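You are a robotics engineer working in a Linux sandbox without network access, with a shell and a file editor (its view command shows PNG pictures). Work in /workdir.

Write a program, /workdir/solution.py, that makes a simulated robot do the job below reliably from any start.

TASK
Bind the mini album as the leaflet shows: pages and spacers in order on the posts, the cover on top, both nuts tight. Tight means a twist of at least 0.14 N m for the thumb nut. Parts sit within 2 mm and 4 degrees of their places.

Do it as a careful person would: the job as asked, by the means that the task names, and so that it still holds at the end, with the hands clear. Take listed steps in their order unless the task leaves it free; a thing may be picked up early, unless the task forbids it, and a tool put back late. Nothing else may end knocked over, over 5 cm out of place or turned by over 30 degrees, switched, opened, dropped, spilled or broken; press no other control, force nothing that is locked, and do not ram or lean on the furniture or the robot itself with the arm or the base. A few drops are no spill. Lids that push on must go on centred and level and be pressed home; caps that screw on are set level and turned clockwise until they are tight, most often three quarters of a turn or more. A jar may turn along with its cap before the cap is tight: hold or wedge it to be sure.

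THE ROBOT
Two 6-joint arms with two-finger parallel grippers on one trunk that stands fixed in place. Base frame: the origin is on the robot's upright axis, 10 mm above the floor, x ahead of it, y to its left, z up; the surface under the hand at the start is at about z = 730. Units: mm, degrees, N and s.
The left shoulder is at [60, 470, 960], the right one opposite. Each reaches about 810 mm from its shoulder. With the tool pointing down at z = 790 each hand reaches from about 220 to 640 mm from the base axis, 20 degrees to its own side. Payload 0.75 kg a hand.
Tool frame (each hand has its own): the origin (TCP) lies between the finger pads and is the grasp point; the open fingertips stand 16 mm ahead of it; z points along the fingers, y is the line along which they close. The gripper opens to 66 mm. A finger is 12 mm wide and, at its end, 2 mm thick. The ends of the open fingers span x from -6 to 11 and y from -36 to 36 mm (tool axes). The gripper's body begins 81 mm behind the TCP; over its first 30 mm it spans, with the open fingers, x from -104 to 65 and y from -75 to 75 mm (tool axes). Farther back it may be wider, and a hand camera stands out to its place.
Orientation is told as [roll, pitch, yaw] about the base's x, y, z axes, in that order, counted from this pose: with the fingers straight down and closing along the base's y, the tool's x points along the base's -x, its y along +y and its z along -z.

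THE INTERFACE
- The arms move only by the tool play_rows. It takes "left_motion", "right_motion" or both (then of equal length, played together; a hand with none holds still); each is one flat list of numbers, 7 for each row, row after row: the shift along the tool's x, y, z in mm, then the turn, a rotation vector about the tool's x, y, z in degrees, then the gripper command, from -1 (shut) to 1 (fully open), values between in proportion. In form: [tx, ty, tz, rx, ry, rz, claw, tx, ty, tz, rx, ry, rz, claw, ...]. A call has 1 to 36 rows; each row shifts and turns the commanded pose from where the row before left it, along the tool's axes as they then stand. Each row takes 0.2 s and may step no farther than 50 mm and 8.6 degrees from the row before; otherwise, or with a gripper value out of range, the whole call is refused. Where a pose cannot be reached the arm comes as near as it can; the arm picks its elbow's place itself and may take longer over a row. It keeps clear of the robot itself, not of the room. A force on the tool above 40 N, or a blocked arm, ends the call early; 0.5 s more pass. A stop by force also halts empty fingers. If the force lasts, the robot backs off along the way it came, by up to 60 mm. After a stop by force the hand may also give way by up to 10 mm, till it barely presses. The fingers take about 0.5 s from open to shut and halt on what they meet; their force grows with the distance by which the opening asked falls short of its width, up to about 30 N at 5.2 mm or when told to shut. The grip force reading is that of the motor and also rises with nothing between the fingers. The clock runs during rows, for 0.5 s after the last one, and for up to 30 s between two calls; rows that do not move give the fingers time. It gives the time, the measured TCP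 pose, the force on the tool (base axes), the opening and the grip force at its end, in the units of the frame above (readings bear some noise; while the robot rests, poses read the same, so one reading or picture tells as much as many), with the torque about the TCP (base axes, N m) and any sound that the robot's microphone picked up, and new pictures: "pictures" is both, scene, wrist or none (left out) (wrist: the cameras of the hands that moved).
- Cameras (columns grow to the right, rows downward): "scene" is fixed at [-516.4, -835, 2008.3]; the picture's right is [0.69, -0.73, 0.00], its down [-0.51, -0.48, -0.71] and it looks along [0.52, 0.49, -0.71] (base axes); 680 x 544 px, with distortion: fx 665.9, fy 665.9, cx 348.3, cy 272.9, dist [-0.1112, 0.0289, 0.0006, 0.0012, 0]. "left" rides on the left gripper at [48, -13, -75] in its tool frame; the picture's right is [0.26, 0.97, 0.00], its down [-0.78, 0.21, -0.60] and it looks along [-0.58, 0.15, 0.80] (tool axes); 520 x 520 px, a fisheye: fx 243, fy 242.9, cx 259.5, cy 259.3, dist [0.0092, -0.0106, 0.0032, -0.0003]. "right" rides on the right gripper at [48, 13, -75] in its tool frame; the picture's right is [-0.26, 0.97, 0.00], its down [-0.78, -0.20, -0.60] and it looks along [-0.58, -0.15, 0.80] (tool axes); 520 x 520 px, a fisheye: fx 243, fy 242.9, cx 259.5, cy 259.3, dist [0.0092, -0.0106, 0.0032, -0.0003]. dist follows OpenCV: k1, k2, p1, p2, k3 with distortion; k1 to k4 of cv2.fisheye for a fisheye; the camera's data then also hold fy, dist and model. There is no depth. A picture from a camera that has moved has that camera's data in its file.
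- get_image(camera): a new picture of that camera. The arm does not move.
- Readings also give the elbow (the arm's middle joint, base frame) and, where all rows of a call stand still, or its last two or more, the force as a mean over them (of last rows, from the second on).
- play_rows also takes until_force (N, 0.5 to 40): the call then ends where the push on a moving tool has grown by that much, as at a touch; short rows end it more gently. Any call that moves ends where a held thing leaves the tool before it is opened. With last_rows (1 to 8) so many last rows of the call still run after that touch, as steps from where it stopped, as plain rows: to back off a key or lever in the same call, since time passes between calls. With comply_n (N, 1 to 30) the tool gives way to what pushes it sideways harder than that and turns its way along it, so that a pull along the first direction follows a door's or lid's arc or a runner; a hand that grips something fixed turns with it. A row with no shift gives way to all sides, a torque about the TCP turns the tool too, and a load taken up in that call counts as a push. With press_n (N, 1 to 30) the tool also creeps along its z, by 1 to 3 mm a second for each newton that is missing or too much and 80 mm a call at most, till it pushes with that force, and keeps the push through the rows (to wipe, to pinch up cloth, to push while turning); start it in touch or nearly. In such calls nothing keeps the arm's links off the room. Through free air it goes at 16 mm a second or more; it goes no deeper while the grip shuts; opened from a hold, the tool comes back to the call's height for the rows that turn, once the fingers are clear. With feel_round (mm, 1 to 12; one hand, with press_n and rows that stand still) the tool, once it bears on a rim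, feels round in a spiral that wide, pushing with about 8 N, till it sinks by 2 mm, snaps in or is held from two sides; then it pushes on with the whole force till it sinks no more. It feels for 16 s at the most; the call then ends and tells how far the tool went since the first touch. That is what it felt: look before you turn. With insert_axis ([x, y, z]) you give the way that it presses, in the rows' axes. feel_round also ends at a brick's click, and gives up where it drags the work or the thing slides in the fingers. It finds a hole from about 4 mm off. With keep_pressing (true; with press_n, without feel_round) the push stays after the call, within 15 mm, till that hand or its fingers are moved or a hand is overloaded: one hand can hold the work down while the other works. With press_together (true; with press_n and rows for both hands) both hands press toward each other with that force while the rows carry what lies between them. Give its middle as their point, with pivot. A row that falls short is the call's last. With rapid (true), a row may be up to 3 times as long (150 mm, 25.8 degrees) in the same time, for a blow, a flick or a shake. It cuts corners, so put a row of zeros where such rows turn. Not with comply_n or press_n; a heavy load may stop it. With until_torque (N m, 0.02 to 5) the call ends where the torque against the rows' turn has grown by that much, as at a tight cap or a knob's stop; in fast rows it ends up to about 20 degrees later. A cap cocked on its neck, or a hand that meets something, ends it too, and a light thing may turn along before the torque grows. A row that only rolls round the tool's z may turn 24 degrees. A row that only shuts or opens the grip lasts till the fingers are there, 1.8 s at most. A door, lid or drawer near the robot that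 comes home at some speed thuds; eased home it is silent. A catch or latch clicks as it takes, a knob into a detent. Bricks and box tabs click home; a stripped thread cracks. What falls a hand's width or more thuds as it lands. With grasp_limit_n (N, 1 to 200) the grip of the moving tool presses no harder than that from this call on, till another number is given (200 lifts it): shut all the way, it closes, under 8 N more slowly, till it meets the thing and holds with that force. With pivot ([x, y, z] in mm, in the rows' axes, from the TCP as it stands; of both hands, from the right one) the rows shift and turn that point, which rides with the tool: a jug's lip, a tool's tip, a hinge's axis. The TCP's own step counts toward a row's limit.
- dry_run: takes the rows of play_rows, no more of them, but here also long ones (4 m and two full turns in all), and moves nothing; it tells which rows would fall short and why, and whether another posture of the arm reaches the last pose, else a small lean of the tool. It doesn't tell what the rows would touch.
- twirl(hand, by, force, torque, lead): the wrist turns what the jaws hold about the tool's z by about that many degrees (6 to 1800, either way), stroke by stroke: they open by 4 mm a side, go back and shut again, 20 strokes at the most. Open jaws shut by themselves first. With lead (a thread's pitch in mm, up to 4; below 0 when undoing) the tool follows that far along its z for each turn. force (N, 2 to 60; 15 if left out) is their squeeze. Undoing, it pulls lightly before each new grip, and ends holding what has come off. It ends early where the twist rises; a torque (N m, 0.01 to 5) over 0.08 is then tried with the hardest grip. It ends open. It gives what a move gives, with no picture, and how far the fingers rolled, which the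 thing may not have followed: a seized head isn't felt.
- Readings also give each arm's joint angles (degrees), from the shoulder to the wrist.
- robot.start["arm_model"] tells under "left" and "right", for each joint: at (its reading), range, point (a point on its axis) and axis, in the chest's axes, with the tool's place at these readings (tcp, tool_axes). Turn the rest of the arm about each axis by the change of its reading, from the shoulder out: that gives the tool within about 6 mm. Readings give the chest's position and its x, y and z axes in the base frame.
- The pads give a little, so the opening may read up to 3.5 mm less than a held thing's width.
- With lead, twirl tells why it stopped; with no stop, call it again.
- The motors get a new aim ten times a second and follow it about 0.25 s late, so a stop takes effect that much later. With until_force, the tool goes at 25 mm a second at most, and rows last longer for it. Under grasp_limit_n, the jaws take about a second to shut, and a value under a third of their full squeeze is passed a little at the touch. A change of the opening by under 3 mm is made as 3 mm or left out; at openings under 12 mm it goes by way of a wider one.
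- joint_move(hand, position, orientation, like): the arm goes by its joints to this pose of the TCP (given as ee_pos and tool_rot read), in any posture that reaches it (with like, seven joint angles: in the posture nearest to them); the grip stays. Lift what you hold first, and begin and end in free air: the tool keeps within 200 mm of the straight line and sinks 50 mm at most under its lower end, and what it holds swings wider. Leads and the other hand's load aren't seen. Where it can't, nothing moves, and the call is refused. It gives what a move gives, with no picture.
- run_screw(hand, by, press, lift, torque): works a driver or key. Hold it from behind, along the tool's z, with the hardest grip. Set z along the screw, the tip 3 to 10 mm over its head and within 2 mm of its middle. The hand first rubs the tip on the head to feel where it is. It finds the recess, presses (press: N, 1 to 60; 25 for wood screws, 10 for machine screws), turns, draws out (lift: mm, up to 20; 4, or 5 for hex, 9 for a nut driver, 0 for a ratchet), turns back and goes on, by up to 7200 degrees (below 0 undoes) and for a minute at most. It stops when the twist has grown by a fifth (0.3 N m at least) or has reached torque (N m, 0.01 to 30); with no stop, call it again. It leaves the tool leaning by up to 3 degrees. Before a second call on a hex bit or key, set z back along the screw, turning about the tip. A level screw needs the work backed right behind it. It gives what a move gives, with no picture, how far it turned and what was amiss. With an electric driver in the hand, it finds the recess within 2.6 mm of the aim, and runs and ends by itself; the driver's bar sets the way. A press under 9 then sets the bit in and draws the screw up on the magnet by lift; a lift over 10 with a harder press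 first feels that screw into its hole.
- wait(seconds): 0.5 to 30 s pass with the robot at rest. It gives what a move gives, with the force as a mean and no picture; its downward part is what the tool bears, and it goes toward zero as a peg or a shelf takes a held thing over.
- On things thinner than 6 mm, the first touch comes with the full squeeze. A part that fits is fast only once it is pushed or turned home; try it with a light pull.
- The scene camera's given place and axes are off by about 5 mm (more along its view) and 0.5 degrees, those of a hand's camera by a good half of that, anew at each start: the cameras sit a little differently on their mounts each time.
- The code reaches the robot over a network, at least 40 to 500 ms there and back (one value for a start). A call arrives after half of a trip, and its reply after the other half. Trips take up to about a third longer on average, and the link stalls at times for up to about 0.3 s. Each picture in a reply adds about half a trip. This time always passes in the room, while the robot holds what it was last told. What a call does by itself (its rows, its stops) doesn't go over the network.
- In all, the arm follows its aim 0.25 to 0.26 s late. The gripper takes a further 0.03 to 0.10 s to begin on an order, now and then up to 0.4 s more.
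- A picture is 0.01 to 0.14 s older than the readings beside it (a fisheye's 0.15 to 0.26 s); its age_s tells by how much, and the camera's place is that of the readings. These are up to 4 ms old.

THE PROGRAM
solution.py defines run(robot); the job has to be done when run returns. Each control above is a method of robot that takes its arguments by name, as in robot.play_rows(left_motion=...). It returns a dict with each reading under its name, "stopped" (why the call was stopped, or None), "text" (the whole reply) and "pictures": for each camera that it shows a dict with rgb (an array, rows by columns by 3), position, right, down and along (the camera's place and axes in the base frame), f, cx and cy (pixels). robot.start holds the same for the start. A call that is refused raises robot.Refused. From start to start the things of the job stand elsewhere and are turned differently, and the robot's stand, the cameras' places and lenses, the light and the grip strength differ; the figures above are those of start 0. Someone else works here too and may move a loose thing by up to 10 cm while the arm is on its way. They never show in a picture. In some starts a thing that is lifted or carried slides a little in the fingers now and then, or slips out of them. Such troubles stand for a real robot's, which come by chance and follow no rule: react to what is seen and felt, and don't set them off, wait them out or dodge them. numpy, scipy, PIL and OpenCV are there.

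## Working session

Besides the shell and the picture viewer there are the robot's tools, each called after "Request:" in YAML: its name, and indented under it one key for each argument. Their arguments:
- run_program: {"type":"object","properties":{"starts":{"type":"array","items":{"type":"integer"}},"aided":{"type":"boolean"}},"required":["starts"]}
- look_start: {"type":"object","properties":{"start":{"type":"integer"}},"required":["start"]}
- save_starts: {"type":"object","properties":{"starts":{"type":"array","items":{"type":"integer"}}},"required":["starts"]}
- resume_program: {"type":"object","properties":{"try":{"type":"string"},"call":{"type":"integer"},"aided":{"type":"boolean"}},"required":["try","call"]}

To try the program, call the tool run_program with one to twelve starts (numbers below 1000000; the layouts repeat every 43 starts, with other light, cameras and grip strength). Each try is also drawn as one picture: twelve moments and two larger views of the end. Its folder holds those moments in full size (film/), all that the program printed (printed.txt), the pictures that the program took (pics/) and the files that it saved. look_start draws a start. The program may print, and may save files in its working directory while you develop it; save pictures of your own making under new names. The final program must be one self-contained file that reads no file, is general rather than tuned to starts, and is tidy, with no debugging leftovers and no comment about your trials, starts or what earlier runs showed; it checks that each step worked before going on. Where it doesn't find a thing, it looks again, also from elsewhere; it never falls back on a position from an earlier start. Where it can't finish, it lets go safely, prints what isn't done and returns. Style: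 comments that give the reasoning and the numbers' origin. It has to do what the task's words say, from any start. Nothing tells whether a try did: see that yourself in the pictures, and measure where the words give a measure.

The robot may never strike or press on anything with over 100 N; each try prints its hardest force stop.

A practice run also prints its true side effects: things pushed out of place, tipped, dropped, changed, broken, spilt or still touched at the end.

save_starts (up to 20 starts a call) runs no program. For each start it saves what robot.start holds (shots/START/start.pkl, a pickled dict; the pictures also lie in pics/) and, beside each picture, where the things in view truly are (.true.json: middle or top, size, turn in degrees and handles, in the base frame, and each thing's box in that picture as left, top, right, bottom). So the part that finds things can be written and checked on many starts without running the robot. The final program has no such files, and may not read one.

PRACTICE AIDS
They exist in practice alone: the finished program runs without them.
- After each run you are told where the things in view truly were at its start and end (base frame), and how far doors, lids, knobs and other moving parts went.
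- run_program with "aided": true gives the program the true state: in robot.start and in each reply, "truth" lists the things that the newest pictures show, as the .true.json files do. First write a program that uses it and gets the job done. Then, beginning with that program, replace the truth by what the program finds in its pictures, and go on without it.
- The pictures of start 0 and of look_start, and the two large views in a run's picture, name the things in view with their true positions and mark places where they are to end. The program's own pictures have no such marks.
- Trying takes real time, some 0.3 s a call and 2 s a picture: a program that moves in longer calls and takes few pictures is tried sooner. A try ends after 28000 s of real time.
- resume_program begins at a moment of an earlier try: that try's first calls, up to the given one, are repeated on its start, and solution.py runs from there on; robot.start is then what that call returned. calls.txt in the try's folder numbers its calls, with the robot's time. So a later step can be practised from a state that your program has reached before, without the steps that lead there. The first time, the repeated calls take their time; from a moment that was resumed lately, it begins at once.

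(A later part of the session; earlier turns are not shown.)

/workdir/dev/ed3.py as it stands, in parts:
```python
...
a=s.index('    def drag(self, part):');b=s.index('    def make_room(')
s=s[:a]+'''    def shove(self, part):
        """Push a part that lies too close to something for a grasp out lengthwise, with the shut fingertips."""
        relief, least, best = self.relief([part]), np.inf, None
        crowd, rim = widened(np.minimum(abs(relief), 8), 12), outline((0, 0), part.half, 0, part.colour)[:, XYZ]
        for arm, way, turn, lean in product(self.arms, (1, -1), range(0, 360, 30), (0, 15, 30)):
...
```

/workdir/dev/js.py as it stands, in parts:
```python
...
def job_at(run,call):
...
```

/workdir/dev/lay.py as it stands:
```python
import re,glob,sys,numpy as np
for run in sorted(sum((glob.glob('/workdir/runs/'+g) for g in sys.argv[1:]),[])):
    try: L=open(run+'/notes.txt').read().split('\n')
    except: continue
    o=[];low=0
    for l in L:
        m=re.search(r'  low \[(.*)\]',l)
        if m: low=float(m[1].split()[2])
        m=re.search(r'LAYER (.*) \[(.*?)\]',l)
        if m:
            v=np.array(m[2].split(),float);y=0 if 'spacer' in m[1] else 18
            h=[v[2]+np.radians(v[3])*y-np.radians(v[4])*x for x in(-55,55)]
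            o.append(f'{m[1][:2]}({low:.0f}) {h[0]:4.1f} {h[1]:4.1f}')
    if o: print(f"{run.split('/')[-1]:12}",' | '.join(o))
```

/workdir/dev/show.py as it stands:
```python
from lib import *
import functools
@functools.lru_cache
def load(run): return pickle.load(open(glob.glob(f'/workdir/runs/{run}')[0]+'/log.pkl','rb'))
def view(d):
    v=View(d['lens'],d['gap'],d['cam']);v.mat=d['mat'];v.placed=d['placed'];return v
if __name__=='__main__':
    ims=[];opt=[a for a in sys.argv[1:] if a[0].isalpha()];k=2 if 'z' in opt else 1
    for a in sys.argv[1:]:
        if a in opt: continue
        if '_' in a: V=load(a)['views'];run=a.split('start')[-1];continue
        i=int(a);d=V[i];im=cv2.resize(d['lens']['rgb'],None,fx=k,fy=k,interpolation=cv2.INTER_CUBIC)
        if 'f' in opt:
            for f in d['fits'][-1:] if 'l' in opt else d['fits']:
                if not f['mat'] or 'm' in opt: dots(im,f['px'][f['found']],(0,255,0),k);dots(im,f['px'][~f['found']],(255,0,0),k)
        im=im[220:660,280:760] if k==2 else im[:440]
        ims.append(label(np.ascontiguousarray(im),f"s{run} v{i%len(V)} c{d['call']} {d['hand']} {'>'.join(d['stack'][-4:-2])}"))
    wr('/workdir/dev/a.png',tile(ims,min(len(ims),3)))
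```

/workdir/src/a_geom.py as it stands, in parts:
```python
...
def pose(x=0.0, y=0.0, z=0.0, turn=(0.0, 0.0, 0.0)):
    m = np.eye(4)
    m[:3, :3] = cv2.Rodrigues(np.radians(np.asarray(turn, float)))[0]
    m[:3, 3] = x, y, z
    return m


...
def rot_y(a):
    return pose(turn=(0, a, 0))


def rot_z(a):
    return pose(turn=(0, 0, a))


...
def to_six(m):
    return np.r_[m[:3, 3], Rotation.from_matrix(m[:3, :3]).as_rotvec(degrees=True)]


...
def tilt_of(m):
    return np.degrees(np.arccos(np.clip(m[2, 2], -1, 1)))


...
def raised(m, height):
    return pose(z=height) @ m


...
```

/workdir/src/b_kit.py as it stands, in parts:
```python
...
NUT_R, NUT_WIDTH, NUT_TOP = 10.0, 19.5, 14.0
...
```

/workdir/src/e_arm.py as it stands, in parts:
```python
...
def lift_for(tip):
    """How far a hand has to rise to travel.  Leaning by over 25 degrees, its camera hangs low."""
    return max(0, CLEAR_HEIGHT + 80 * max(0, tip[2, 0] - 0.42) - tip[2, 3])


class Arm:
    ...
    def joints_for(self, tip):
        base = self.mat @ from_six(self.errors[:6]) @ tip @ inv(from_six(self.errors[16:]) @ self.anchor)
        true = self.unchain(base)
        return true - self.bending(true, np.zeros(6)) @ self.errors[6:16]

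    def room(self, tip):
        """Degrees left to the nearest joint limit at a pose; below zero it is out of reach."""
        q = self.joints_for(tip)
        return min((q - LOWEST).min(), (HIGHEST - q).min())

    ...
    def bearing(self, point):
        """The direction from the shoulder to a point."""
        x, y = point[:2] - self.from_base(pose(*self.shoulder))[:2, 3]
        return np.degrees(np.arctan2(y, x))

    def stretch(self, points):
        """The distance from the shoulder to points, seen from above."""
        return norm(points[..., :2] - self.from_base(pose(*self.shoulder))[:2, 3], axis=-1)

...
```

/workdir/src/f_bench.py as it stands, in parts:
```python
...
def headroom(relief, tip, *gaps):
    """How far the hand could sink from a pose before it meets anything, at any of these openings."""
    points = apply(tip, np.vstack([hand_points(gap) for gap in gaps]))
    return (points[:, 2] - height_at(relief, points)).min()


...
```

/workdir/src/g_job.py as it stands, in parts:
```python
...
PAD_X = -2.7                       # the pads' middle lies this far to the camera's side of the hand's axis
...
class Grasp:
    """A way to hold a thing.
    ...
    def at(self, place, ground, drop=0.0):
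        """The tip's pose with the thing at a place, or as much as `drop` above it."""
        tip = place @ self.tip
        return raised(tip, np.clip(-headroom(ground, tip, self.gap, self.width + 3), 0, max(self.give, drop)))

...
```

```bash
cd /workdir && ls runs | tail -12 && grep -n -i "examine\|plan thumb\|reach" runs/054_start57/notes.txt | tail -30 | cut -c1-260; wc -l src/*.py
```

```text
053_start50
053_start51
054_start52
054_start53
054_start54
054_start55
054_start56
054_start57
054_start58
054_start59
054_start60
054_start61
268:[c268 v77]   plan thumb nut inf None
269:[c268 v77] TROUBLE the thumb nut is out of reach ['run', 'work', 'g', 'add_nut', 'fetch_nut', 'shift', 'carry']
274:[c274 v82]   examine 3 [-10.25 205.49  -2.51] [0.01 0.05 1.  ] 1.16
275:[c274 v82]   plan thumb nut inf None
276:[c274 v82]   plan thumb nut inf None
277:[c274 v82] TROUBLE the thumb nut is out of reach ['run', 'work', 'g', 'add_nut', 'fetch_nut', 'shift', 'carry']
281:[c279 v86]   examine 3 [-10.31 205.57  -2.53] [0.02 0.04 1.  ] 1.16
282:[c279 v86]   plan thumb nut inf None
283:[c279 v86]   plan thumb nut inf None
284:[c279 v86] TROUBLE the thumb nut is out of reach ['run', 'work', 'g', 'add_nut', 'fetch_nut', 'shift', 'carry']
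288:[c284 v90]   examine 3 [-10.39 205.33  -2.28] [0.02 0.05 1.  ] 1.21
289:[c284 v90]   plan thumb nut inf None
290:[c284 v90]   plan thumb nut inf None
291:[c284 v90] TROUBLE the thumb nut is out of reach ['run', 'work', 'g', 'add_nut', 'fetch_nut', 'shift', 'carry']
295:[c289 v94]   examine 3 [-10.25 205.57  -2.56] [0.02 0.04 1.  ] 1.15
296:[c289 v94]   plan thumb nut inf None
297:[c289 v94]   plan thumb nut inf None
298:[c289 v94] TROUBLE the thumb nut is out of reach ['run', 'work', 'g', 'add_nut', 'fetch_nut', 'shift', 'carry']
302:[c294 v98]   examine 3 [-10.48 205.38  -2.43] [0.02 0.04 1.  ] 1.18
303:[c294 v98]   plan thumb nut inf None
304:[c294 v98]   plan thumb nut inf None
305:[c294 v98] TROUBLE the thumb nut is out of reach ['run', 'work', 'g', 'add_nut', 'fetch_nut', 'shift', 'carry']
310:[c300 v103]   examine 3 [-10.2  205.37  -2.28] [0.02 0.05 1.  ] 1.18
311:[c300 v103]   plan thumb nut inf None
312:[c300 v103]   plan thumb nut inf None
313:[c300 v103] TROUBLE the thumb nut is out of reach ['run', 'work', 'g', 'add_nut', 'fetch_nut', 'shift', 'carry']
317:[c305 v107]   examine 3 [-10.02 205.58  -2.68] [0.01 0.06 1.  ] 1.17
318:[c305 v107]   plan thumb nut inf None
319:[c305 v107]   plan thumb nut inf None
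320:[c305 v107] TROUBLE the thumb nut is out of reach ['run', 'work', 'g', 'add_nut', 'fetch_nut', 'shift', 'carry']
   102 src/a_geom.py
   157 src/b_kit.py
   367 src/c_vision.py
   149 src/d_nut.py
   350 src/e_arm.py
   322 src/f_bench.py
   248 src/g_job.py
   365 src/h_bind.py
   106 src/i_run.py
    66 src/z_dev.py
  2232 total
```

```bash
cd /workdir && grep -n "^def \|^class \|    def " src/e_arm.py src/f_bench.py src/g_job.py src/h_bind.py src/i_run.py
```

```text
src/e_arm.py:5:class Trouble(Exception):
src/e_arm.py:25:def lift_for(tip):
src/e_arm.py:30:class Arm:
src/e_arm.py:38:    def __init__(self, robot, hand):
src/e_arm.py:57:    def links(self, q):
src/e_arm.py:67:    def chain(self, q):
src/e_arm.py:70:    def jacobian(self, q):
src/e_arm.py:77:    def unchain(self, tip):
src/e_arm.py:91:    def loads(q):
src/e_arm.py:96:    def bending(self, q, slack):
src/e_arm.py:100:    def modelled(self, q, slack):
src/e_arm.py:105:    def tip(self):
src/e_arm.py:109:    def joints_for(self, tip):
src/e_arm.py:114:    def room(self, tip):
src/e_arm.py:119:    def drawn_in(self, tip):
src/e_arm.py:124:    def from_base(self, m):
src/e_arm.py:127:    def bearing(self, point):
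src/e_arm.py:132:    def stretch(self, points):
src/e_arm.py:138:    def read(self, reply):
src/e_arm.py:153:    def picture(self):
src/e_arm.py:160:    def learn(self, tip):
src/e_arm.py:177:    def look(self, hidden=()):
src/e_arm.py:195:    def friction(self, q):
src/e_arm.py:201:    def send(self, aims, still=0, picture=False, **options):
src/e_arm.py:216:    def rest(self, count):
src/e_arm.py:219:    def play(self, rows, picture=False, **options):
src/e_arm.py:237:    def forget_aim(self):
src/e_arm.py:241:    def follow(self, path, free=True, **options):
src/e_arm.py:257:    def move(self, *tips, step=35.0, **options):
src/e_arm.py:279:    def settle(self, goal, near, tries=4, points=((0, 0, 0),), above=1.5):
src/e_arm.py:297:    def sink(self, depth):
src/e_arm.py:303:    def press(self, force):
src/e_arm.py:310:    def dither(self, size):
src/e_arm.py:317:    def roll(self, angle, wait=0, **options):
src/e_arm.py:325:    def rolled(self):
src/e_arm.py:330:    def twist(self):
src/e_arm.py:334:    def grip(self, gap, still=3, **options):
src/e_arm.py:339:    def travel(self, *tips, **options):
src/e_arm.py:346:    def park(self):
src/f_bench.py:14:def cells(points):
src/f_bench.py:19:def height_at(relief, points):
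src/f_bench.py:24:def widened(image, margin):
src/f_bench.py:30:def footprints(bodies, margin):
src/f_bench.py:38:def hand_points(gap):
src/f_bench.py:49:def headroom(relief, tip, *gaps):
src/f_bench.py:55:def resting(relief, part, place):
src/f_bench.py:63:def ways_to_lie(relief, part, place):
src/f_bench.py:70:def shuns_deck(arm, tip, gap):
src/f_bench.py:76:class Bench:
src/f_bench.py:79:    def __init__(self, robot):
src/f_bench.py:87:    def calibrate(self, arm):
src/f_bench.py:108:    def look(self, arm):
src/f_bench.py:122:    def outlooks(self, near):
src/f_bench.py:129:    def view_from(self, arm, tips):
src/f_bench.py:142:    def close_views(self, point, distance, turns):
src/f_bench.py:153:    def locate(self, view, thing):
src/f_bench.py:171:    def set_part(self, part, found):
src/f_bench.py:176:    def find(self, view, part):
src/f_bench.py:188:    def search(self, part, views=()):
src/f_bench.py:196:    def search_nuts(self, views=(), near=(0, 100)):
src/f_bench.py:214:    def examine(self, nut):
src/f_bench.py:231:    def layers(self):
src/f_bench.py:236:    def nuts_on(self):
src/f_bench.py:240:    def tabs(self):
src/f_bench.py:243:    def covers_album(self, part):
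src/f_bench.py:246:    def set_album(self, back):
src/f_bench.py:252:    def locate_album(self, view, anywhere=False):
src/f_bench.py:275:        def rise(back):
src/f_bench.py:285:    def search_album(self):
src/f_bench.py:296:    def risers(self):
src/f_bench.py:301:    def relief(self, without=()):
src/f_bench.py:315:    def free_places(self, half, margin, without):
src/g_job.py:12:class Grasp:
src/g_job.py:20:    def __init__(self, tip, width, cost, near=1.5, give=0.0, way_in=(0, 12), play=16):
src/g_job.py:24:    def at(self, place, ground, drop=0.0):
src/g_job.py:29:    def before(self, tip):
src/g_job.py:34:def edge_grasps(part, x=0.0):
src/g_job.py:46:def tab_grasps(part):
src/g_job.py:55:def nut_grasps():
src/g_job.py:65:def turning_grasps():
src/g_job.py:70:class Handler(Bench):
src/g_job.py:73:    def effort(self, arm, tip, relief, gap=0, width=0):
src/g_job.py:85:    def whim(self, count=None):
src/g_job.py:89:    def plan(self, thing, grasps, goals, arms=None, without=()):
src/g_job.py:108:    def pick(self, arm, thing, grasp):
src/g_job.py:133:    def close(self, arm, thing, width, **options):
src/g_job.py:139:    def release(self, arm, by=12):
src/g_job.py:146:    def put(self, arm, place):
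src/g_job.py:160:    def handy_places(self, arm, without, half=(NUT_R, NUT_R), margin=16):
src/g_job.py:173:    def carry(self, thing, plan):
src/g_job.py:180:    def relay(self, part):
src/g_job.py:182:        def plan(without):
src/g_job.py:196:    def shove(self, part):
src/g_job.py:224:    def make_room(self, part, place):
src/g_job.py:226:        def clearance(point):
src/g_job.py:236:    def shift(self, nut, places):
src/g_job.py:238:        def goals(arm, grasp):
src/h_bind.py:13:class Binder(Handler):
src/h_bind.py:16:    def survey(self):
src/h_bind.py:22:    def lay_back_cover(self):
src/h_bind.py:26:        def cost(places):
src/h_bind.py:30:        def best(without):
src/h_bind.py:51:    def return_album(self):
src/h_bind.py:80:    def work_down(self, arm, depth):
src/h_bind.py:100:    def thread(self, arm, seat, holes, aside, entry):
src/h_bind.py:106:        def tip(height):
src/h_bind.py:109:        def heights():
src/h_bind.py:140:    def seat_for(self, part):
src/h_bind.py:143:    def on_posts(self, part):
src/h_bind.py:147:    def look_under(self, part, view):
src/h_bind.py:156:    def add_layer(self, part):
src/h_bind.py:178:    def bring_layer(self, part, seat):
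src/h_bind.py:201:    def measure_layer(self, arm, part, seat):
src/h_bind.py:210:    def press_layer(self, part, seat):
src/h_bind.py:227:    def nut_on(self, arm):
src/h_bind.py:231:    def fetch_nut(self, arm):
src/h_bind.py:250:    def add_nut(self, arm):
src/h_bind.py:270:    def steady(self, arm, nut):
src/h_bind.py:274:        def cost(tip):
src/h_bind.py:292:    def regrasp(self, arm, nut, rolled, offset=1.0, height=4.0):
src/h_bind.py:323:    def screw(self, arm, nut):
src/h_bind.py:343:    def stroke(self, arm, nut, to, **options):
src/h_bind.py:350:    def tighten(self, arm, nut):
src/i_run.py:8:class Job(Binder):
src/i_run.py:11:    def undone(self):
src/i_run.py:16:    def work(self):
src/i_run.py:32:    def check_album(self):
src/i_run.py:43:    def let_go(self):
src/i_run.py:64:    def recover(self):
src/i_run.py:79:def run(robot):
```

```bash
cd /workdir && cat src/g_job.py && sed -n 1,75p src/f_bench.py && sed -n 290,322p src/f_bench.py
```

```text
# ---------------------------------------------------------------- taking and putting down

PAD_X = -2.7                       # the pads' middle lies this far to the camera's side of the hand's axis
CORNER_X = -7.8                    # and the corner on which the fingertips of a leaning hand stand
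DROP = 6.0                         # fingertips that reach below a thing keep it this far off the floor
EASY_STRETCH = 545.0               # from the shoulder; the upright hand reaches 595
CHANCE = np.random.default_rng(0)


class Grasp:
    """A way to hold a thing.

    tip: the tip's pose in the thing's frame; width: what the fingers close on; near: how well the
    hand has to be placed; give: how much higher it may stay where the floor is in the way;
    way_in: from how far behind and above it comes; play: how much wider the fingers open.
    """

    def __init__(self, tip, width, cost, near=1.5, give=0.0, way_in=(0, 12), play=16):
        self.tip, self.width, self.cost, self.near, self.give, self.way_in = tip, width, cost, near, give, way_in
        self.gap = min(width + play, 66)

    def at(self, place, ground, drop=0.0):
        """The tip's pose with the thing at a place, or as much as `drop` above it."""
        tip = place @ self.tip
        return raised(tip, np.clip(-headroom(ground, tip, self.gap, self.width + 3), 0, max(self.give, drop)))

    def before(self, tip):
        back, up = self.way_in
        return pose(*-back * unit(tip[:2, 0]), up) @ tip


def edge_grasps(part, x=0.0):
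    """Grasps across a part.  In its middle, a push on both posts is balanced.

    Leaning adds reach.  Sideways it lifts one fingertip, so the other needs room below the part.
    """
    tab = 7.0 * (part.tab is not None and abs(x - part.tab) < 20)
    return [Grasp(pose(x, -tab / 2, -2.5 - abs(tip) / 4) @ rot_z(flip) @ rot_x(tip) @ rot_y(-lean) @ pose(-PAD_X),
                  part.width + tab, lean + 4 * abs(tip) + abs(x) + 5 * (16 - play),
                  near=1.0 if tab or play < 16 else 1.5, give=3.5 + lean / 10 - abs(tip) / 4, play=play)
            for flip in (0, 180) for lean in (0, 8, 16, 24, 30) for tip in (0, -3.5, 3.5, -7, 7) for play in (16, 8)]


def tab_grasps(part):
    """Grasps on the ends of a page's tab.  The hand can lean back, so it reaches much farther."""
    if part.tab is None:
        return []
    return [Grasp(pose(part.tab, -25.5, 1) @ rot_z(90) @ rot_y(-lean) @ pose(-2), 40.0, lean, near=1.2,
                  give=2.0, way_in=(10, 8))
            for lean in (30, 36, 42, 48)]


def nut_grasps():
    """Grasps on a nut's head from all round it, and on its two ends for one that lies beside a wall."""
    pads = pose(-PAD_X, 0, -4.5)
    return ([Grasp(pose(z=8.5) @ rot_z(turn) @ rot_y(-lean) @ pads, NUT_WIDTH, min(abs(lean), 45) / 2,
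                   give=2.5, way_in=(0, 18))
             for turn in range(0, 360, 10) for lean in range(-160, 161, 5)]
            + [Grasp(pose(z=NUT_TOP / 2) @ rot_z(turn) @ rot_x(way) @ pads, NUT_TOP, 90, give=2.5, way_in=(0, 18))
               for turn in range(0, 360, 5) for way in (90, -90)])


def turning_grasps():
    """Grasps with a nut on the hand's axis, or as near to it as the pads safely hold it."""
    return [Grasp(rot_z(turn) @ pose(1, 0, 3), NUT_WIDTH, 0, near=1.0, way_in=(0, 17)) for turn in range(0, 360, 20)]


class Handler(Bench):
    """Picking things up and putting them down."""

    def effort(self, arm, tip, relief, gap=0, width=0):
        """The cost of a pose of the hand that shuts from `gap` to `width`: infinite if out of reach or in collision."""
        if tilt_of(tip) > 56 or headroom(relief, tip, gap, width + 3) < -0.8:
            return np.inf
        room = min(arm.room(tip), arm.room(raised(tip, lift_for(tip))) + 2)
        if room < 0 or not shuns_deck(arm, tip, gap):
            return np.inf
        cramped = max(0, -headroom(relief, tip, gap + 8))
        askew = 60 * abs(tip[2, 1]) + 2 * max(0, tilt_of(tip) - 42)
        tried = sum(max(0, 60 - norm(apply(tip - failed, hand_points(gap)), axis=1).max()) for failed in arm.failures)
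        return max(0, 15 - room) + abs(arm.joints_for(tip)[5]) / 20 + 2 * min(cramped, 10) + askew + tried

    def whim(self, count=None):
        """Chance costs that grow with the setbacks, so that what keeps failing is tried another way."""
        return CHANCE.uniform(0, 15 * max(0, self.setbacks - 1), count)

    def plan(self, thing, grasps, goals, arms=None, without=()):
        """The best (arm, grasp, goal) to take a thing somewhere, or None.

        goals(arm, grasp) gives pairs of a cost and a pose of the thing, the cheapest first.
        """
        relief, ground = self.relief([thing, *without]), self.relief(self.parts + self.nuts)
        picks = [(grasp.cost + self.whim() + self.effort(arm, tip, relief, grasp.gap, grasp.width), arm, grasp)
                 for grasp in grasps for tip in [grasp.at(thing.pose, relief)] for arm in arms or self.arms]
        least, best = np.inf, None
        for cost, arm, grasp in sorted(picks, key=lambda pick: pick[0]):
            for extra, goal in goals(arm, grasp) if cost < least else ():
                if cost + extra >= least:
                    break
                total = cost + extra + self.effort(arm, grasp.at(goal, ground, DROP), relief, grasp.gap, grasp.width)
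                if total < least:
                    least, best = total, (arm, grasp, goal)
        note('  plan', thing.name, least, best and (best[0].hand, to_six(thing.pose @ best[1].tip), to_six(best[2])))
        return best

    def pick(self, arm, thing, grasp):
        """Take a thing, looking at it twice on the way in case it has been moved."""
        arm.other.park()
        arm.grip(grasp.gap, 0)
        arm.travel(raised(grasp.before(thing.pose @ grasp.tip), 35), picture=True)
        for last in (False, True):
            if not self.locate(self.look(arm), thing):
                raise Trouble(f"the {thing.name} is not where it was")
            relief = self.relief([thing])
            tip = grasp.at(thing.pose, relief)
            if not last:
                arm.move(grasp.before(tip), step=15, picture=True)
        arm.settle(grasp.before(tip), grasp.near, above=4)
        if grasp.give and headroom(relief, tip, grasp.gap) < 0.5:      # it lies flat: the fingertips have to touch
            arm.move(raised(tip, -1.5), step=5, free=False)
        else:
            arm.move(tip, step=5)
        arm.settle(tip, grasp.near + 0.7, 2)
        note('  at', to_six(inv(tip) @ arm.tip))
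        self.close(arm, thing, grasp.width, picture=True)
        arm.held, arm.held_gap, arm.taken_at = thing, arm.gap, arm.tip
        arm.in_hand = inv(arm.tip) @ thing.pose
        self.look(arm)
        arm.move(raised(arm.tip, 25), step=12)

    def close(self, arm, thing, width, **options):
        arm.grip(0, 4, **options)
        if not width - 4 < arm.gap < width + 2:              # the pads give by up to 3.5 mm
            arm.failures.append(arm.tip)
            raise Trouble(f"the fingers did not close on the {thing.name} ({arm.gap} mm)")

    def release(self, arm, by=12):
        """Open the fingers and lift the hand clear."""
        if arm.held:
            arm.held.pose, arm.held = arm.tip @ arm.in_hand, None
        arm.grip(arm.gap + by)
        arm.move(raised(arm.tip, 15), raised(arm.tip, max(30, lift_for(arm.tip))), step=15, picture=True)

    def put(self, arm, place):
        """Lay the held thing down."""
        thing = arm.held
        arm.travel(raised(place, 25) @ inv(arm.in_hand), picture=True)
        self.look(arm)
        tip = place @ inv(arm.in_hand)
        tip = raised(tip, np.clip(-headroom(self.relief([thing]), tip, arm.gap), 0, DROP))
        arm.move(tip, step=8, free=False)
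        arm.settle(tip, 5, 2)
        self.release(arm)
        if thing in self.parts:
            thing.pose = levelled(thing.pose, place[2, 3])
            self.search(thing, [self.look(arm)])

    def handy_places(self, arm, without, half=(NUT_R, NUT_R), margin=16):
        """Some free places with their costs, those that an arm reaches best first."""
        places = self.free_places(half, margin, without)
        costs = np.maximum(arm.stretch(places) - EASY_STRETCH, 0) * 2 + abs(arm.stretch(places) - 450) / 10
        costs += np.maximum(abs(places[:, :2]) + half + 60 - MAT_HALF, 0).sum(1) / 3        # away from the rim
        costs += self.whim(len(costs))
        chosen = []
        while len(chosen) < 50 and np.isfinite(costs).any():
            k = costs.argmin()
            chosen.append((costs[k], pose(*places[k])))
            costs[norm(places - places[k], axis=1) < 25] = np.inf
        return chosen

    def carry(self, thing, plan):
        if not plan:
            raise Trouble(f"the {thing.name} is out of reach")
        arm, grasp, place = plan
        self.pick(arm, thing, grasp)
        self.put(arm, place)

    def relay(self, part):
        """Bring a part that no hand can take straight to its place nearer, or make room for that."""
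        def plan(without):
            places = {arm: self.handy_places(arm, [part, *without], part.half + [0, 5], (4, 10)) for arm in self.arms}
            return self.plan(part, grasps, lambda arm, _: places[arm], without=without)

        grasps = tab_grasps(part) + [grasp for x in (0, -42, 42, -60, 60) for grasp in edge_grasps(part, x)]
        direct = plan([])
        roomy = direct or plan(self.nuts)
        if direct:
            self.carry(part, direct)
        elif roomy:
            self.make_room(part, roomy[2][:3, 3])
        else:
            self.shove(part)

    def shove(self, part):
        """Push a part that lies too close to something for a grasp out lengthwise, with the shut fingertips."""
        relief, least, best = self.relief([part]), np.inf, None
        crowd, rim = widened(np.minimum(abs(relief), 8), 12), outline((0, 0), part.half, 0, part.colour)[:, XYZ]
        for arm, way, turn, lean in product(self.arms, (1, -1), range(0, 360, 30), (0, 15, 30)):
            first, last = (levelled(part.pose @ pose(way * x), -MAT_THICK) @ rot_z(turn) @ rot_y(-lean)
                           @ pose(-CORNER_X if lean else -PAD_X) for x in (-95, -35))
            first, last = (raised(tip, -headroom(relief, tip, 0, 3)) for tip in (first, last))
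            end = apply(part.pose, (-way * LENGTH / 2, 0, 0))
            if max(first[2, 3], last[2, 3]) + CORNER_X * first[2, 0] < end[2] + 1:
                cost = (self.effort(arm, first, relief) + self.effort(arm, last, relief) + lean / 2 + self.whim()
                        + 10 * height_at(crowd, apply(part.pose @ pose(way * 45), rim)).mean())
                if cost < least:
                    least, best = cost, (arm, first, last)
        if not best:
            raise Trouble(f"the {part.name} is out of reach")
        arm, first, last = best
        note('  shove', least, arm.hand, to_six(first), to_six(last))
        arm.other.park()
        arm.grip(0, 0)
        arm.travel(raised(first, 25), picture=True)
        self.look(arm)
        arm.move(raised(first, -1.5), raised(last, -1.5), step=4, free=False)
        note('  slid', to_six(arm.tip))
        arm.move(raised(arm.tip, 30), step=10)
        self.release(arm, 60)
        self.search(part, [self.look(arm)])

    def make_room(self, part, place):
        """Move the nut that is most in the way of a part's place, if possible off the mat's free middle."""
        def clearance(point):
            return (abs(point - place)[:2] - part.half).max()

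        nut = min(self.nuts, key=lambda n: clearance(n.middle))
        arm = min(self.arms, key=lambda a: a.stretch(nut.middle))
        self.examine(nut)
        places = [(cost + 30 * (abs(spot[:2, 3] - [0, -50]) < (130, 60)).all(), spot)
                  for cost, spot in self.handy_places(arm, [nut]) if clearance(spot[:3, 3]) > 48]
        self.shift(nut, sorted(places, key=lambda p: p[0]))

    def shift(self, nut, places):
        """Move a nut to one of some places, and stand it as near to upright as the hand can lean."""
        def goals(arm, grasp):
            stands = min((rot_y(-lean) @ inv(grasp.tip) for lean in sorted(range(-40, 46, 5), key=abs)),
                         key=lambda m: round(tilt_of(m)))
            amiss = tilt_of(stands)                         # let go within 20 degrees, it rights itself
            for cost, place in places:
                for turn in (0, -35, 35, -70, 70):
                    goal = rot_z(arm.bearing(place[:3, 3]) + turn) @ stands
                    goal[:3, 3] = place[:3, 3] + UP * nut_height(amiss) - goal[:3, 2] * NUT_TOP / 2
                    yield cost + np.interp(amiss, (0, 20, 21, 100, 180), (0, 60, 160, 180, 500)), goal

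        self.carry(nut, self.plan(nut, nut_grasps(), goals))


# ---------------------------------------------------------------- what lies where

CELL = 2.0
GRID = np.stack(np.meshgrid(np.arange(-520, 520, CELL), np.arange(-400, 420, CELL)), -1)
# The robot's deck begins behind this base x and is this high (with a margin).  The leaflet stands
# beyond this y of the mat and leans back.
DECK_X, DECK_TOP, LEAFLET_Y = 182.0, 836.0, 222.0
# Places (x toward the arm's own side, y, z) from which a hand camera overlooks the mat.
OUTLOOKS = ((200, -20, 170), (110, -90, 130), (180, 70, 140), (340, -50, 140), (40, -40, 170), (330, 80, 140))


def cells(points):
    ij = np.rint((points[..., :2] - GRID[0, 0]) / CELL).astype(np.int32)
    return np.clip(ij, 0, np.array(GRID.shape[1::-1]) - 1)


def height_at(relief, points):
    ij = cells(np.asarray(points))
    return relief[ij[..., 1], ij[..., 0]]


def widened(image, margin):
    """A map in which all that is high or marked is wider by a margin (or by one in x and one in y)."""
    size = 2 * np.ceil(np.broadcast_to(margin, 2) / CELL).astype(int) + 1
    return cv2.dilate(image, np.ones(size[::-1], np.uint8))


def footprints(bodies, margin):
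    marks = np.zeros(GRID.shape[:2], np.uint8)
    for body in bodies:
        cv2.fillConvexPoly(marks, cv2.convexHull(cells(body)), 1)
    return widened(marks, margin) > 0


@lru_cache
def hand_points(gap):
    """Points on the outside of the fingers and of the gripper's body, in the tip frame."""
    finger = [[x, gap / 2 + y, z] for z in (0, 6, 12, 20, 30, 43, 60)
              for x in (-8 - 0.2 * z, -3, 2 + 0.36 * z) for y in (0, 1 + 0.25 * z, 2 + 0.5 * z)]
    finger += [[-33, gap / 2 + y, 60] for y in (4, 28)]         # the knuckle
    body = [[x, y, z] for x, z in ((-65, 93), (-25, 93), (25, 93), (104, 123), (104, 200), (-65, 200))
            for y in ((0, 40, 75) if abs(x) < 30 else (0, 30))]
    half = np.array(finger + body)
    return np.vstack([half, half * [1, -1, 1]])


def headroom(relief, tip, *gaps):
    """How far the hand could sink from a pose before it meets anything, at any of these openings."""
    points = apply(tip, np.vstack([hand_points(gap) for gap in gaps]))
    return (points[:, 2] - height_at(relief, points)).min()


def resting(relief, part, place):
    """How a part lies that is let go over a place: on the plane over all under it that is lowest in the middle."""
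    x, y = np.meshgrid(*[np.arange(1 - half, half, CELL) for half in part.half])
    rows, flat = np.c_[x.ravel(), y.ravel(), np.ones(x.size)], levelled(place, 0)
    a, b, height = linprog(UP, -rows, -height_at(relief, apply(flat, rows)), bounds=(None, None)).x
    return flat @ frame(UP * height, unit(np.array([-a, -b, 1])), (0, 1, 0))


def ways_to_lie(relief, part, place):
    """The poses in which a part may lie at about a place, one of each kind."""
    poses = [resting(relief, part, place @ pose(x, y)) for x, y in ((8, 0), (-8, 0), (0, 9), (0, -9), (0, 0))]
    poses.append(levelled(place, height_at(relief, place[:3, 3])))
    return {tuple(np.rint(m[2] * [20, 10, 0, 0.3])): m for m in poses}.values()


def shuns_deck(arm, tip, gap):
    """Whether the robot will take a pose.  It keeps off its deck by its readings, which may be 20 mm out."""
    x, _, z = apply(arm.chain(arm.joints_for(tip)), hand_points(gap)).T
    return ((x > DECK_X + 6) | (z > DECK_TOP + 8)).all()


                return view
        raise Trouble("the album was not found")

    # ---- free room

    @property
    def risers(self):
        """The blocks on which the kit's layers lie, two in each slot."""
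        return [apply(part.slot, box((x - 4.5, -reach, -PAD_TOP), (x + 4.5, reach, 0)))
                for part in self.parts[1:] for reach in [min(part.half[1], 22) + 0.5] for x in (-35, 35)]

    def relief(self, without=()):
        """A map of the heights of all that stands on and round the mat."""
        relief = np.full(GRID.shape[:2], -MAT_THICK, np.float32)
        bodies = [box((*-MAT_HALF, 0), (*MAT_HALF, 0)),
                  box((*PAD_MIDDLE - PAD_HALF, 0), (*PAD_MIDDLE + PAD_HALF, PAD_TOP))]
        bodies += self.risers + corners(thing for thing in self.parts + self.nuts if thing not in without)
        for body in sorted(bodies, key=lambda b: b[:, 2].max()):
            cv2.fillConvexPoly(relief, cv2.convexHull(cells(body)), float(body[:, 2].max()))
        beyond = GRID[..., 1] - LEAFLET_Y
        relief[beyond > 0] = 40 + 2.5 * beyond[beyond > 0]
        base = np.mean([inv(arm.from_base(np.eye(4))) for arm in self.arms], 0)
        relief[GRID @ base[0, :2] + base[0, 3] < DECK_X] = DECK_TOP - base[2, 3]
        return relief

    def free_places(self, half, margin, without):
        """Level places for a thing of this half size, with a margin for the fingers."""
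        relief, ground = self.relief(without), self.relief(self.parts + self.nuts)
        ground[footprints(self.risers, 2)] = -1
        free = (widened(relief, np.add(half, margin)) < ground + 1) & (ground >= 0)
        free &= -widened(-ground, np.add(half, 8)) > ground - 1
        free &= widened(relief, 80) < 60                         # the hand's body needs room beside the deck
        return np.dstack([GRID, ground])[::2, ::2][free[::2, ::2]]
```

```bash
cd /workdir && sed -n 1,136p src/e_arm.py && sed -n 222,270p src/h_bind.py && cat dev/js.py
```

```text
# ---------------------------------------------------------------- the arms

class Trouble(Exception):
    """A step did not work."""


# The tip frame lies between the fingertips, 16 mm ahead of the TCP.  Its z runs back up the
# fingers, the fingers close along its y, and the camera is on its -x side.
TIP = pose(0, 0, 16) @ rot_y(180)
MOUNT = {"left": from_six([48, -13, -75, -31.09, -23.88, 72.46]),
         "right": from_six([48, 13, -75, -25.82, -33.42, 100.78])}
# Links, from the arm model and the readings: shoulder to elbow, elbow to wrist, wrist to TCP.
UPPER_ARM, FOREARM, HAND = (59.55, 0.0, 300.0), 300.0, 199.75
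LOWEST = np.array([-170, -100, 14, -170, 12, -168.0])      # joint ranges less a margin, and short of
HIGHEST = np.array([170, 66.5, 165, 170, 122, 168.0])      # a straight elbow or wrist
STIFFNESS = np.repeat([4.5, 2.2], 3)                       # N m for a degree that a joint is held back
BACKLASH = 0.07                                            # degrees either way, motor to link
CLEAR_HEIGHT = 55.0                                        # fingertips over the mat; nuts on the album reach 35
SWING_HEIGHT = 105.0                                       # a long part that is turned must clear the deck
PARKED = {"left": (350, 390, 960, -45), "right": (350, -390, 960, 45)}     # x, y, z, yaw (base frame)


def lift_for(tip):
    """How far a hand has to rise to travel.  Leaning by over 25 degrees, its camera hangs low."""
    return max(0, CLEAR_HEIGHT + 80 * max(0, tip[2, 0] - 0.42) - tip[2, 3])


class Arm:
    """One arm, steered in the mat frame.

    The readings come from the motors and are some degrees off, so every picture in which the mat
    is found refines a model of these errors (a Kalman filter); what the model leaves unexplained
    in the newest picture is kept as `anchor` for the moves that follow it.
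    """

    def __init__(self, robot, hand):
        self.robot, self.hand, self.side = robot, hand, 1 if hand == "left" else -1
        self.shoulder = np.array([60.0, 470.0 * self.side, 960.0])
        self.camera = inv(MOUNT[hand]) @ TIP
        self.mat, self.anchor = np.eye(4), np.eye(4)
        # Errors: the mat's pose (6), joint zeros (6), sag (3), backlash (1), camera mount (6).
        self.errors = np.zeros(22)
        self.doubt = np.diag(np.square([40, 40, 25, 0.05, 0.05, 6, 1, 0.6, 1, 2.5, 2, 3,
                                        0.3, 0.8, 0.3, 0.5, 0.5, 0.5, 0.5, 0.2, 0.2, 0.2]))
        self.claw, self.q, self.slack = 1.0, None, np.zeros(6)
        self.read(robot.start)
        self.asked, self.gain = self.q.copy(), 0.7          # the joint angles that the motors aim for
        self.trail = np.zeros((2, 6))
        self.held = self.in_hand = self.held_gap = self.taken_at = None
        self.other, self.parked = None, False
        self.failures = []                                  # poses at which it was stopped or missed its grasp

    # ---- kinematics

    def links(self, q):
        """Base-frame poses of the six joints (each turning about its own axis) and of the tip."""
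        s, m, out = -self.side, pose(*self.shoulder), []
        for step in (rot_z(s * q[0]), rot_y(q[1]), pose(*UPPER_ARM, turn=(0, q[2], 0)),
                     pose(0, 0, FOREARM, (0, 0, s * q[3])), rot_y(q[4]), rot_z(s * q[5]),
                     pose(0, 0, HAND) @ TIP):
            m = m @ step
            out.append(m)
        return out

    def chain(self, q):
        return self.links(q)[-1]

    def jacobian(self, q):
        """The tip's shift (mm) and turn (degrees) in its own axes for a degree of each joint."""
        *joints, tip = self.links(q)
        axes = np.array([m[:3, 1] if k in (1, 2, 4) else -self.side * m[:3, 2] for k, m in enumerate(joints)])
        levers = tip[:3, 3] - np.array([m[:3, 3] for m in joints])
        return np.vstack([(np.radians(np.cross(axes, levers)) @ tip[:3, :3]).T, (axes @ tip[:3, :3]).T])

    def unchain(self, tip):
        """Joint angles for a base-frame pose of the tip, elbow up (straight where it's too far)."""
        tool, s, upper = tip @ inv(TIP), -self.side, norm(UPPER_ARM)
        w = tool[:3, 3] - HAND * tool[:3, 2] - self.shoulder
        bend = np.arccos(np.clip((w @ w - upper ** 2 - FOREARM ** 2) / (2 * upper * FOREARM), -1, 1))
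        lean = np.arctan2(norm(w[:2]), w[2]) - np.arctan2(FOREARM * np.sin(bend), upper + FOREARM * np.cos(bend))
        crank = np.arctan2(UPPER_ARM[0], UPPER_ARM[2])
        swing, lean, bend = np.degrees([np.arctan2(w[1], w[0]), lean - crank, bend + crank])
        r = rot_y(-lean - bend) @ rot_z(-swing) @ tool
        wrist = np.degrees([s * np.arctan2(r[1, 2], r[0, 2]), np.arccos(np.clip(r[2, 2], -1, 1)),
                            s * np.arctan2(r[2, 1], -r[2, 0])])
        return np.r_[s * swing, lean, bend, wrist]

    @staticmethod
    def loads(q):
        """Gravity's moments on shoulder, elbow and wrist, each about 1 with the arm stretched out."""
        a, b, c = np.sin(np.radians([q[1] + 11, q[1] + q[2], q[1] + q[2] + q[4]]))
        return a + 0.6 * b + 0.15 * c, b + 0.25 * c, c

    def bending(self, q, slack):
        """The matrix that takes errors[6:16] to the links' angles less the motors'."""
        return np.c_[np.eye(6), np.eye(6)[:, [1, 2, 4]] * self.loads(q), slack]

    def modelled(self, q, slack):
        true = q + slack + self.bending(q, slack) @ self.errors[6:16]
        return inv(self.mat @ from_six(self.errors[:6])) @ self.chain(true) @ from_six(self.errors[16:])

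    @property
    def tip(self):
        """Where the tip frame is now."""
        return self.modelled(self.q, self.slack) @ self.anchor

    def joints_for(self, tip):
        base = self.mat @ from_six(self.errors[:6]) @ tip @ inv(from_six(self.errors[16:]) @ self.anchor)
        true = self.unchain(base)
        return true - self.bending(true, np.zeros(6)) @ self.errors[6:16]

    def room(self, tip):
        """Degrees left to the nearest joint limit at a pose; below zero it is out of reach."""
        q = self.joints_for(tip)
        return min((q - LOWEST).min(), (HIGHEST - q).min())

    def drawn_in(self, tip):
        """A pose on the way, moved toward the shoulder if it is too far out."""
        out = rot_z(self.bearing(tip[:3, 3]))[:3, 0]
        return next((m for pull in range(0, 90, 10) for m in [pose(*-pull * out) @ tip] if self.room(m) > -1), tip)

    def from_base(self, m):
        return inv(self.mat @ from_six(self.errors[:6])) @ m

    def bearing(self, point):
        """The direction from the shoulder to a point."""
        x, y = point[:2] - self.from_base(pose(*self.shoulder))[:2, 3]
        return np.degrees(np.arctan2(y, x))

    def stretch(self, points):
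        """The distance from the shoulder to points, seen from above."""
        return norm(points[..., :2] - self.from_base(pose(*self.shoulder))[:2, 3], axis=-1)

    # ---- readings and pictures
        self.release(arm, 60)
        self.measure_layer(arm, part, seat)

    # ---- the nuts

    def nut_on(self, arm):
        """The nut on the post at this arm's end, if there is one."""
        return next((nut for nut in self.nuts_on if self.seats[nut][0, 3] * arm.side < 0), None)

    def fetch_nut(self, arm):
        """Get a nut upright into this hand; leave the other hand the one that is nearer to it."""
        loose = [nut for nut in self.nuts if nut not in self.seats]
        if not loose:
            raise Trouble("a nut was not found")
        nut = min(loose, key=lambda n: arm.stretch(n.middle) - arm.other.stretch(n.middle))
        for _ in range(7):
            self.examine(nut)
            for hole in self.back.holes:
                if apart(nut.pose, self.back.pose @ pose(*hole)) < 4:
                    self.seats[nut] = raised(pose(*hole), POST_TOP - NUT_ENTRY)
                    raise Trouble("a nut taken for loose is on a post")
            plan = tilt_of(nut.pose) < 1 and self.plan(nut, turning_grasps(), lambda *_: [(0, nut.pose)], [arm])
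            if plan:
                self.pick(arm, nut, plan[1])
                return nut
            self.shift(nut, self.handy_places(arm, [nut]))
        raise Trouble("a nut could not be stood upright within reach")

    def add_nut(self, arm):
        """Put a nut on the post at this arm's end and screw it tight while the other hand holds the album."""
        other, nut = arm.other, self.nut_on(arm)
        if not nut:
            nut = self.fetch_nut(arm)
            seat = (pose(-HOLE_X * arm.side, HOLE_Y, POST_TOP - NUT_ENTRY)
                    @ rot_z(90 - 90 * arm.side + yaw_of(arm.in_hand)))
            self.thread(arm, seat, [(0, 0, 0)], (0, 0, 0), 3.3)
            self.seats[nut], arm.held = seat, None
            arm.sink(-4)                                       # takes the push off
        else:
            arm.other.park()
            arm.grip(NUT_WIDTH + 16, 0)
            arm.travel(pose(*nut.middle + UP * 30) @ rot_z(arm.bearing(nut.middle)))
        self.steady(other, nut)
        self.screw(arm, nut)
        self.release(arm)
        other.move(raised(other.tip, 35), step=12)
        other.park()

    def steady(self, arm, nut):
from show import *
import lib
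lib.note=lambda *a,keep=None:keep and keep[0].__dict__.update(trace=keep[1],found=keep[2])
def job_at(run,call):
    L=load(run);S=L['snaps'];k=max(c for c in S if c<=call)
    class R: start=dict([c for c in L['calls'][:k] if c[0]=='play_rows'][-1][2],pictures={})
    s=Job(R);d=pickle.loads(S[k]);s.nuts=[Nut(np.zeros(3)) for _ in d['things'][7:]];things=s.parts+s.nuts
    for t,x in zip(things,d['things']): t.__dict__.update(x)
    for a,x in zip(s.arms,d['arms']): a.__dict__.update(x);a.held=None if a.held is None else things[a.held]
    s.seats={things[k]:v for k,v in d['seats'].items()}
    return s
```

```bash
cd /workdir/dev && cat > q57.py <<'E'
from js import *
s=job_at('054_start57',280)
nut=[n for n in s.nuts if n not in s.seats][0]
print(to_six(nut.pose), [ (a.hand,a.stretch(nut.middle),a.bearing(nut.middle)) for a in s.arms])
relief=s.relief([nut])
for arm in s.arms:
    rows=[]
    for turn in range(0,360,10):
        for lean in range(0,80,5):
            g=Grasp(pose(z=8.5) @ rot_z(turn) @ rot_y(-lean) @ pose(-PAD_X, 0, -4.5), NUT_WIDTH, 0, give=2.5, way_in=(0, 18))
            tip=g.at(nut.pose,relief)
            rows.append((turn,lean,tilt_of(tip),headroom(relief,tip,g.gap,g.width+3),arm.room(tip),arm.room(raised(tip,lift_for(tip)))+2,*arm.joints_for(tip)))
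    rows=np.array(rows)
    np.set_printoptions(suppress=True,precision=1,linewidth=200)
    print(arm.hand);print(rows[np.argsort(-np.minimum(rows[:,4],rows[:,5])+rows[:,1]*1.0)][:6])
    for l in range(30,80,5):
        r=rows[rows[:,1]==l];print(r[np.argmax(r[:,4])])
E
python q57.py; cd ..; python dev/lay.py '0*' 2>&1 | tail -5 | cut -c1-200
```

```text
[-10.25 205.49  -9.     0.     0.    36.87] [('left', np.float64(723.4412351528413), np.float64(57.48807806821397)), ('right', np.float64(795.6204364081234), np.float64(134.4259348029757))]
left
[[ 210.     0.     0.   -79.5  -11.8   -5.2   36.6   78.3   11.5   -3.3   87.4 -167.3]
 [ 220.     0.     0.   -74.5  -11.8   -5.2   36.6   78.3   11.5   -3.4   87.4 -157.2]
 [ 190.     0.     0.   -79.5  -11.8   -5.2   36.5   78.3   11.5   -3.2   87.5  172.6]
 [ 230.     0.     0.   -69.5  -11.8   -5.2   36.7   78.3   11.5   -3.4   87.4 -147.2]
 [ 180.     0.     0.   -89.5  -11.8   -5.2   36.4   78.3   11.5   -3.2   87.6  162.5]
 [ 240.     0.     0.   -69.5  -11.8   -5.2   36.7   78.3   11.5   -3.5   87.4 -137.1]]
[ 210.    30.    30.  -234.8  -13.7   -7.3   35.4   80.2   11.5    1.3  115.1 -167.3]
[ 210.    35.    35.  -278.6  -14.3   -7.7   35.2   80.8   11.5    2.2  119.4 -167.1]
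[20.  40.  40.   1.6 -4.8  4.9 36.5 71.3 35.1 -3.  31.6  2.5]
[20.  45.  45.   1.6 -1.3  9.4 36.5 67.8 44.8 -2.7 20.4  2.2]
[ 10.   50.   50.  -42.3   0.1  11.3  33.7  66.4  49.8  31.1  15.5 -38.7]
[ 40.   55.   55.   -6.3  -1.4  10.8  42.4  67.9  49.8 -67.5  20.5  80.7]
[ 40.   60.   60.  -15.7  -1.3  11.3  42.8  67.8  53.5 -88.8  19.7 101.9]
[  30.    65.    65.   -25.1    0.5   -0.1   39.9   66.    61.  -136.2   13.6  142.7]
[  30.    70.    70.   -34.3   -0.7    4.6   40.1   67.2   62.5 -149.3   19.8  155.7]
[  30.    75.    75.   -43.3   -2.3   10.8   40.2   68.8   62.9 -156.1   26.2  162.4]
right
[[ 280.     0.     0.   -84.5  -12.    -6.1   41.5   78.5   11.5   -1.3   90.7  176.1]
 [ 290.     0.     0.   -94.5  -12.    -5.9   41.4   78.5   11.5   -1.2   90.7  166. ]
 [ 270.     0.     0.   -79.5  -12.    -5.9   41.5   78.5   11.5   -1.3   90.7 -173.9]
 [ 300.     0.     0.  -104.5  -12.    -5.9   41.4   78.5   11.5   -1.2   90.8  156. ]
 [ 260.     0.     0.   -79.5  -12.    -5.9   41.6   78.5   11.5   -1.3   90.6 -163.8]
 [ 310.     0.     0.  -104.5  -12.    -5.9   41.4   78.5   11.5   -1.2   90.8  146. ]]
[ 270.    30.    30.  -204.8  -13.8   -7.8   40.6   80.3   11.5    2.5  118.7 -173.8]
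[ 270.    35.    35.  -243.6  -14.4   -8.1   40.5   80.9   11.5    3.2  123.1 -173.5]
[ 270.    40.    40.  -278.3  -15.    -8.5   40.4   81.5   11.5    3.9  127.4 -173.2]
[ 270.    45.    45.  -313.8  -15.7  -12.3   40.3   82.2   11.5    4.7  131.7 -172.8]
[ 270.    50.    50.  -345.1  -16.5  -16.7   40.2   83.    11.5    5.6  135.9 -172.3]
[ 260.    55.    55.  -406.9  -17.3  -18.9   38.4   83.8   11.5   16.5  138.1 -159.5]
[ 250.    60.    60.  -454.2  -18.2  -18.9   36.5   84.7   11.5   28.5  138.4 -146.4]
[ 310.    65.    65.  -210.8  -19.2  -19.8   47.6   85.7   11.5  -39.2  139.6  136.3]
[ 240.    70.    70.  -504.7  -20.2  -19.1   34.3   86.7   11.5   45.3  139.5 -131.3]
[ 240.    75.    75.  -522.6  -21.1  -21.3   34.1   87.6   11.5   50.4  142.1 -127.8]
054_start57  bl(5)  0.2 -0.1 | fi(3)  0.1 -0.2 | ye(3)  0.6  0.6 | se(4)  0.3  0.6 | gr(5)  0.3  0.5 | fr(3)  0.5  0.6
054_start58  bl(1)  0.1  0.4 | fi(7)  0.0  0.2 | ye(-0)  0.4  0.6 | se(4)  0.5  0.5 | gr(4)  3.3  5.2 | gr(4)  0.2  0.7 | fr(2)  1.8  2.2 | fr(2)  0.7  0.5
054_start59  bl(4) -0.2 -0.3 | fi(3) -0.2  0.2 | ye(4)  0.2  0.3 | se(2) -1.0  1.0 | se(2) -0.8  0.3 | gr(7)  4.5  4.6 | gr(7)  0.1  0.5 | fr(5)  0.3  0.7
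054_start60  bl(2)  0.0 -0.2 | fi(3) -0.2  0.8 | ye(7)  0.1  0.4 | se(6)  0.0  0.0 | gr(0)  0.1  0.0 | fr(4)  0.3  0.4
054_start61  bl(5)  0.0 -0.2 | fi(4)  0.0  0.0 | ye(7)  8.6 11.5 | ye(7)  0.2  0.1 | se(4) -0.1 -0.0 | gr(0)  0.3  0.1 | fr(4)  0.2  0.3
```

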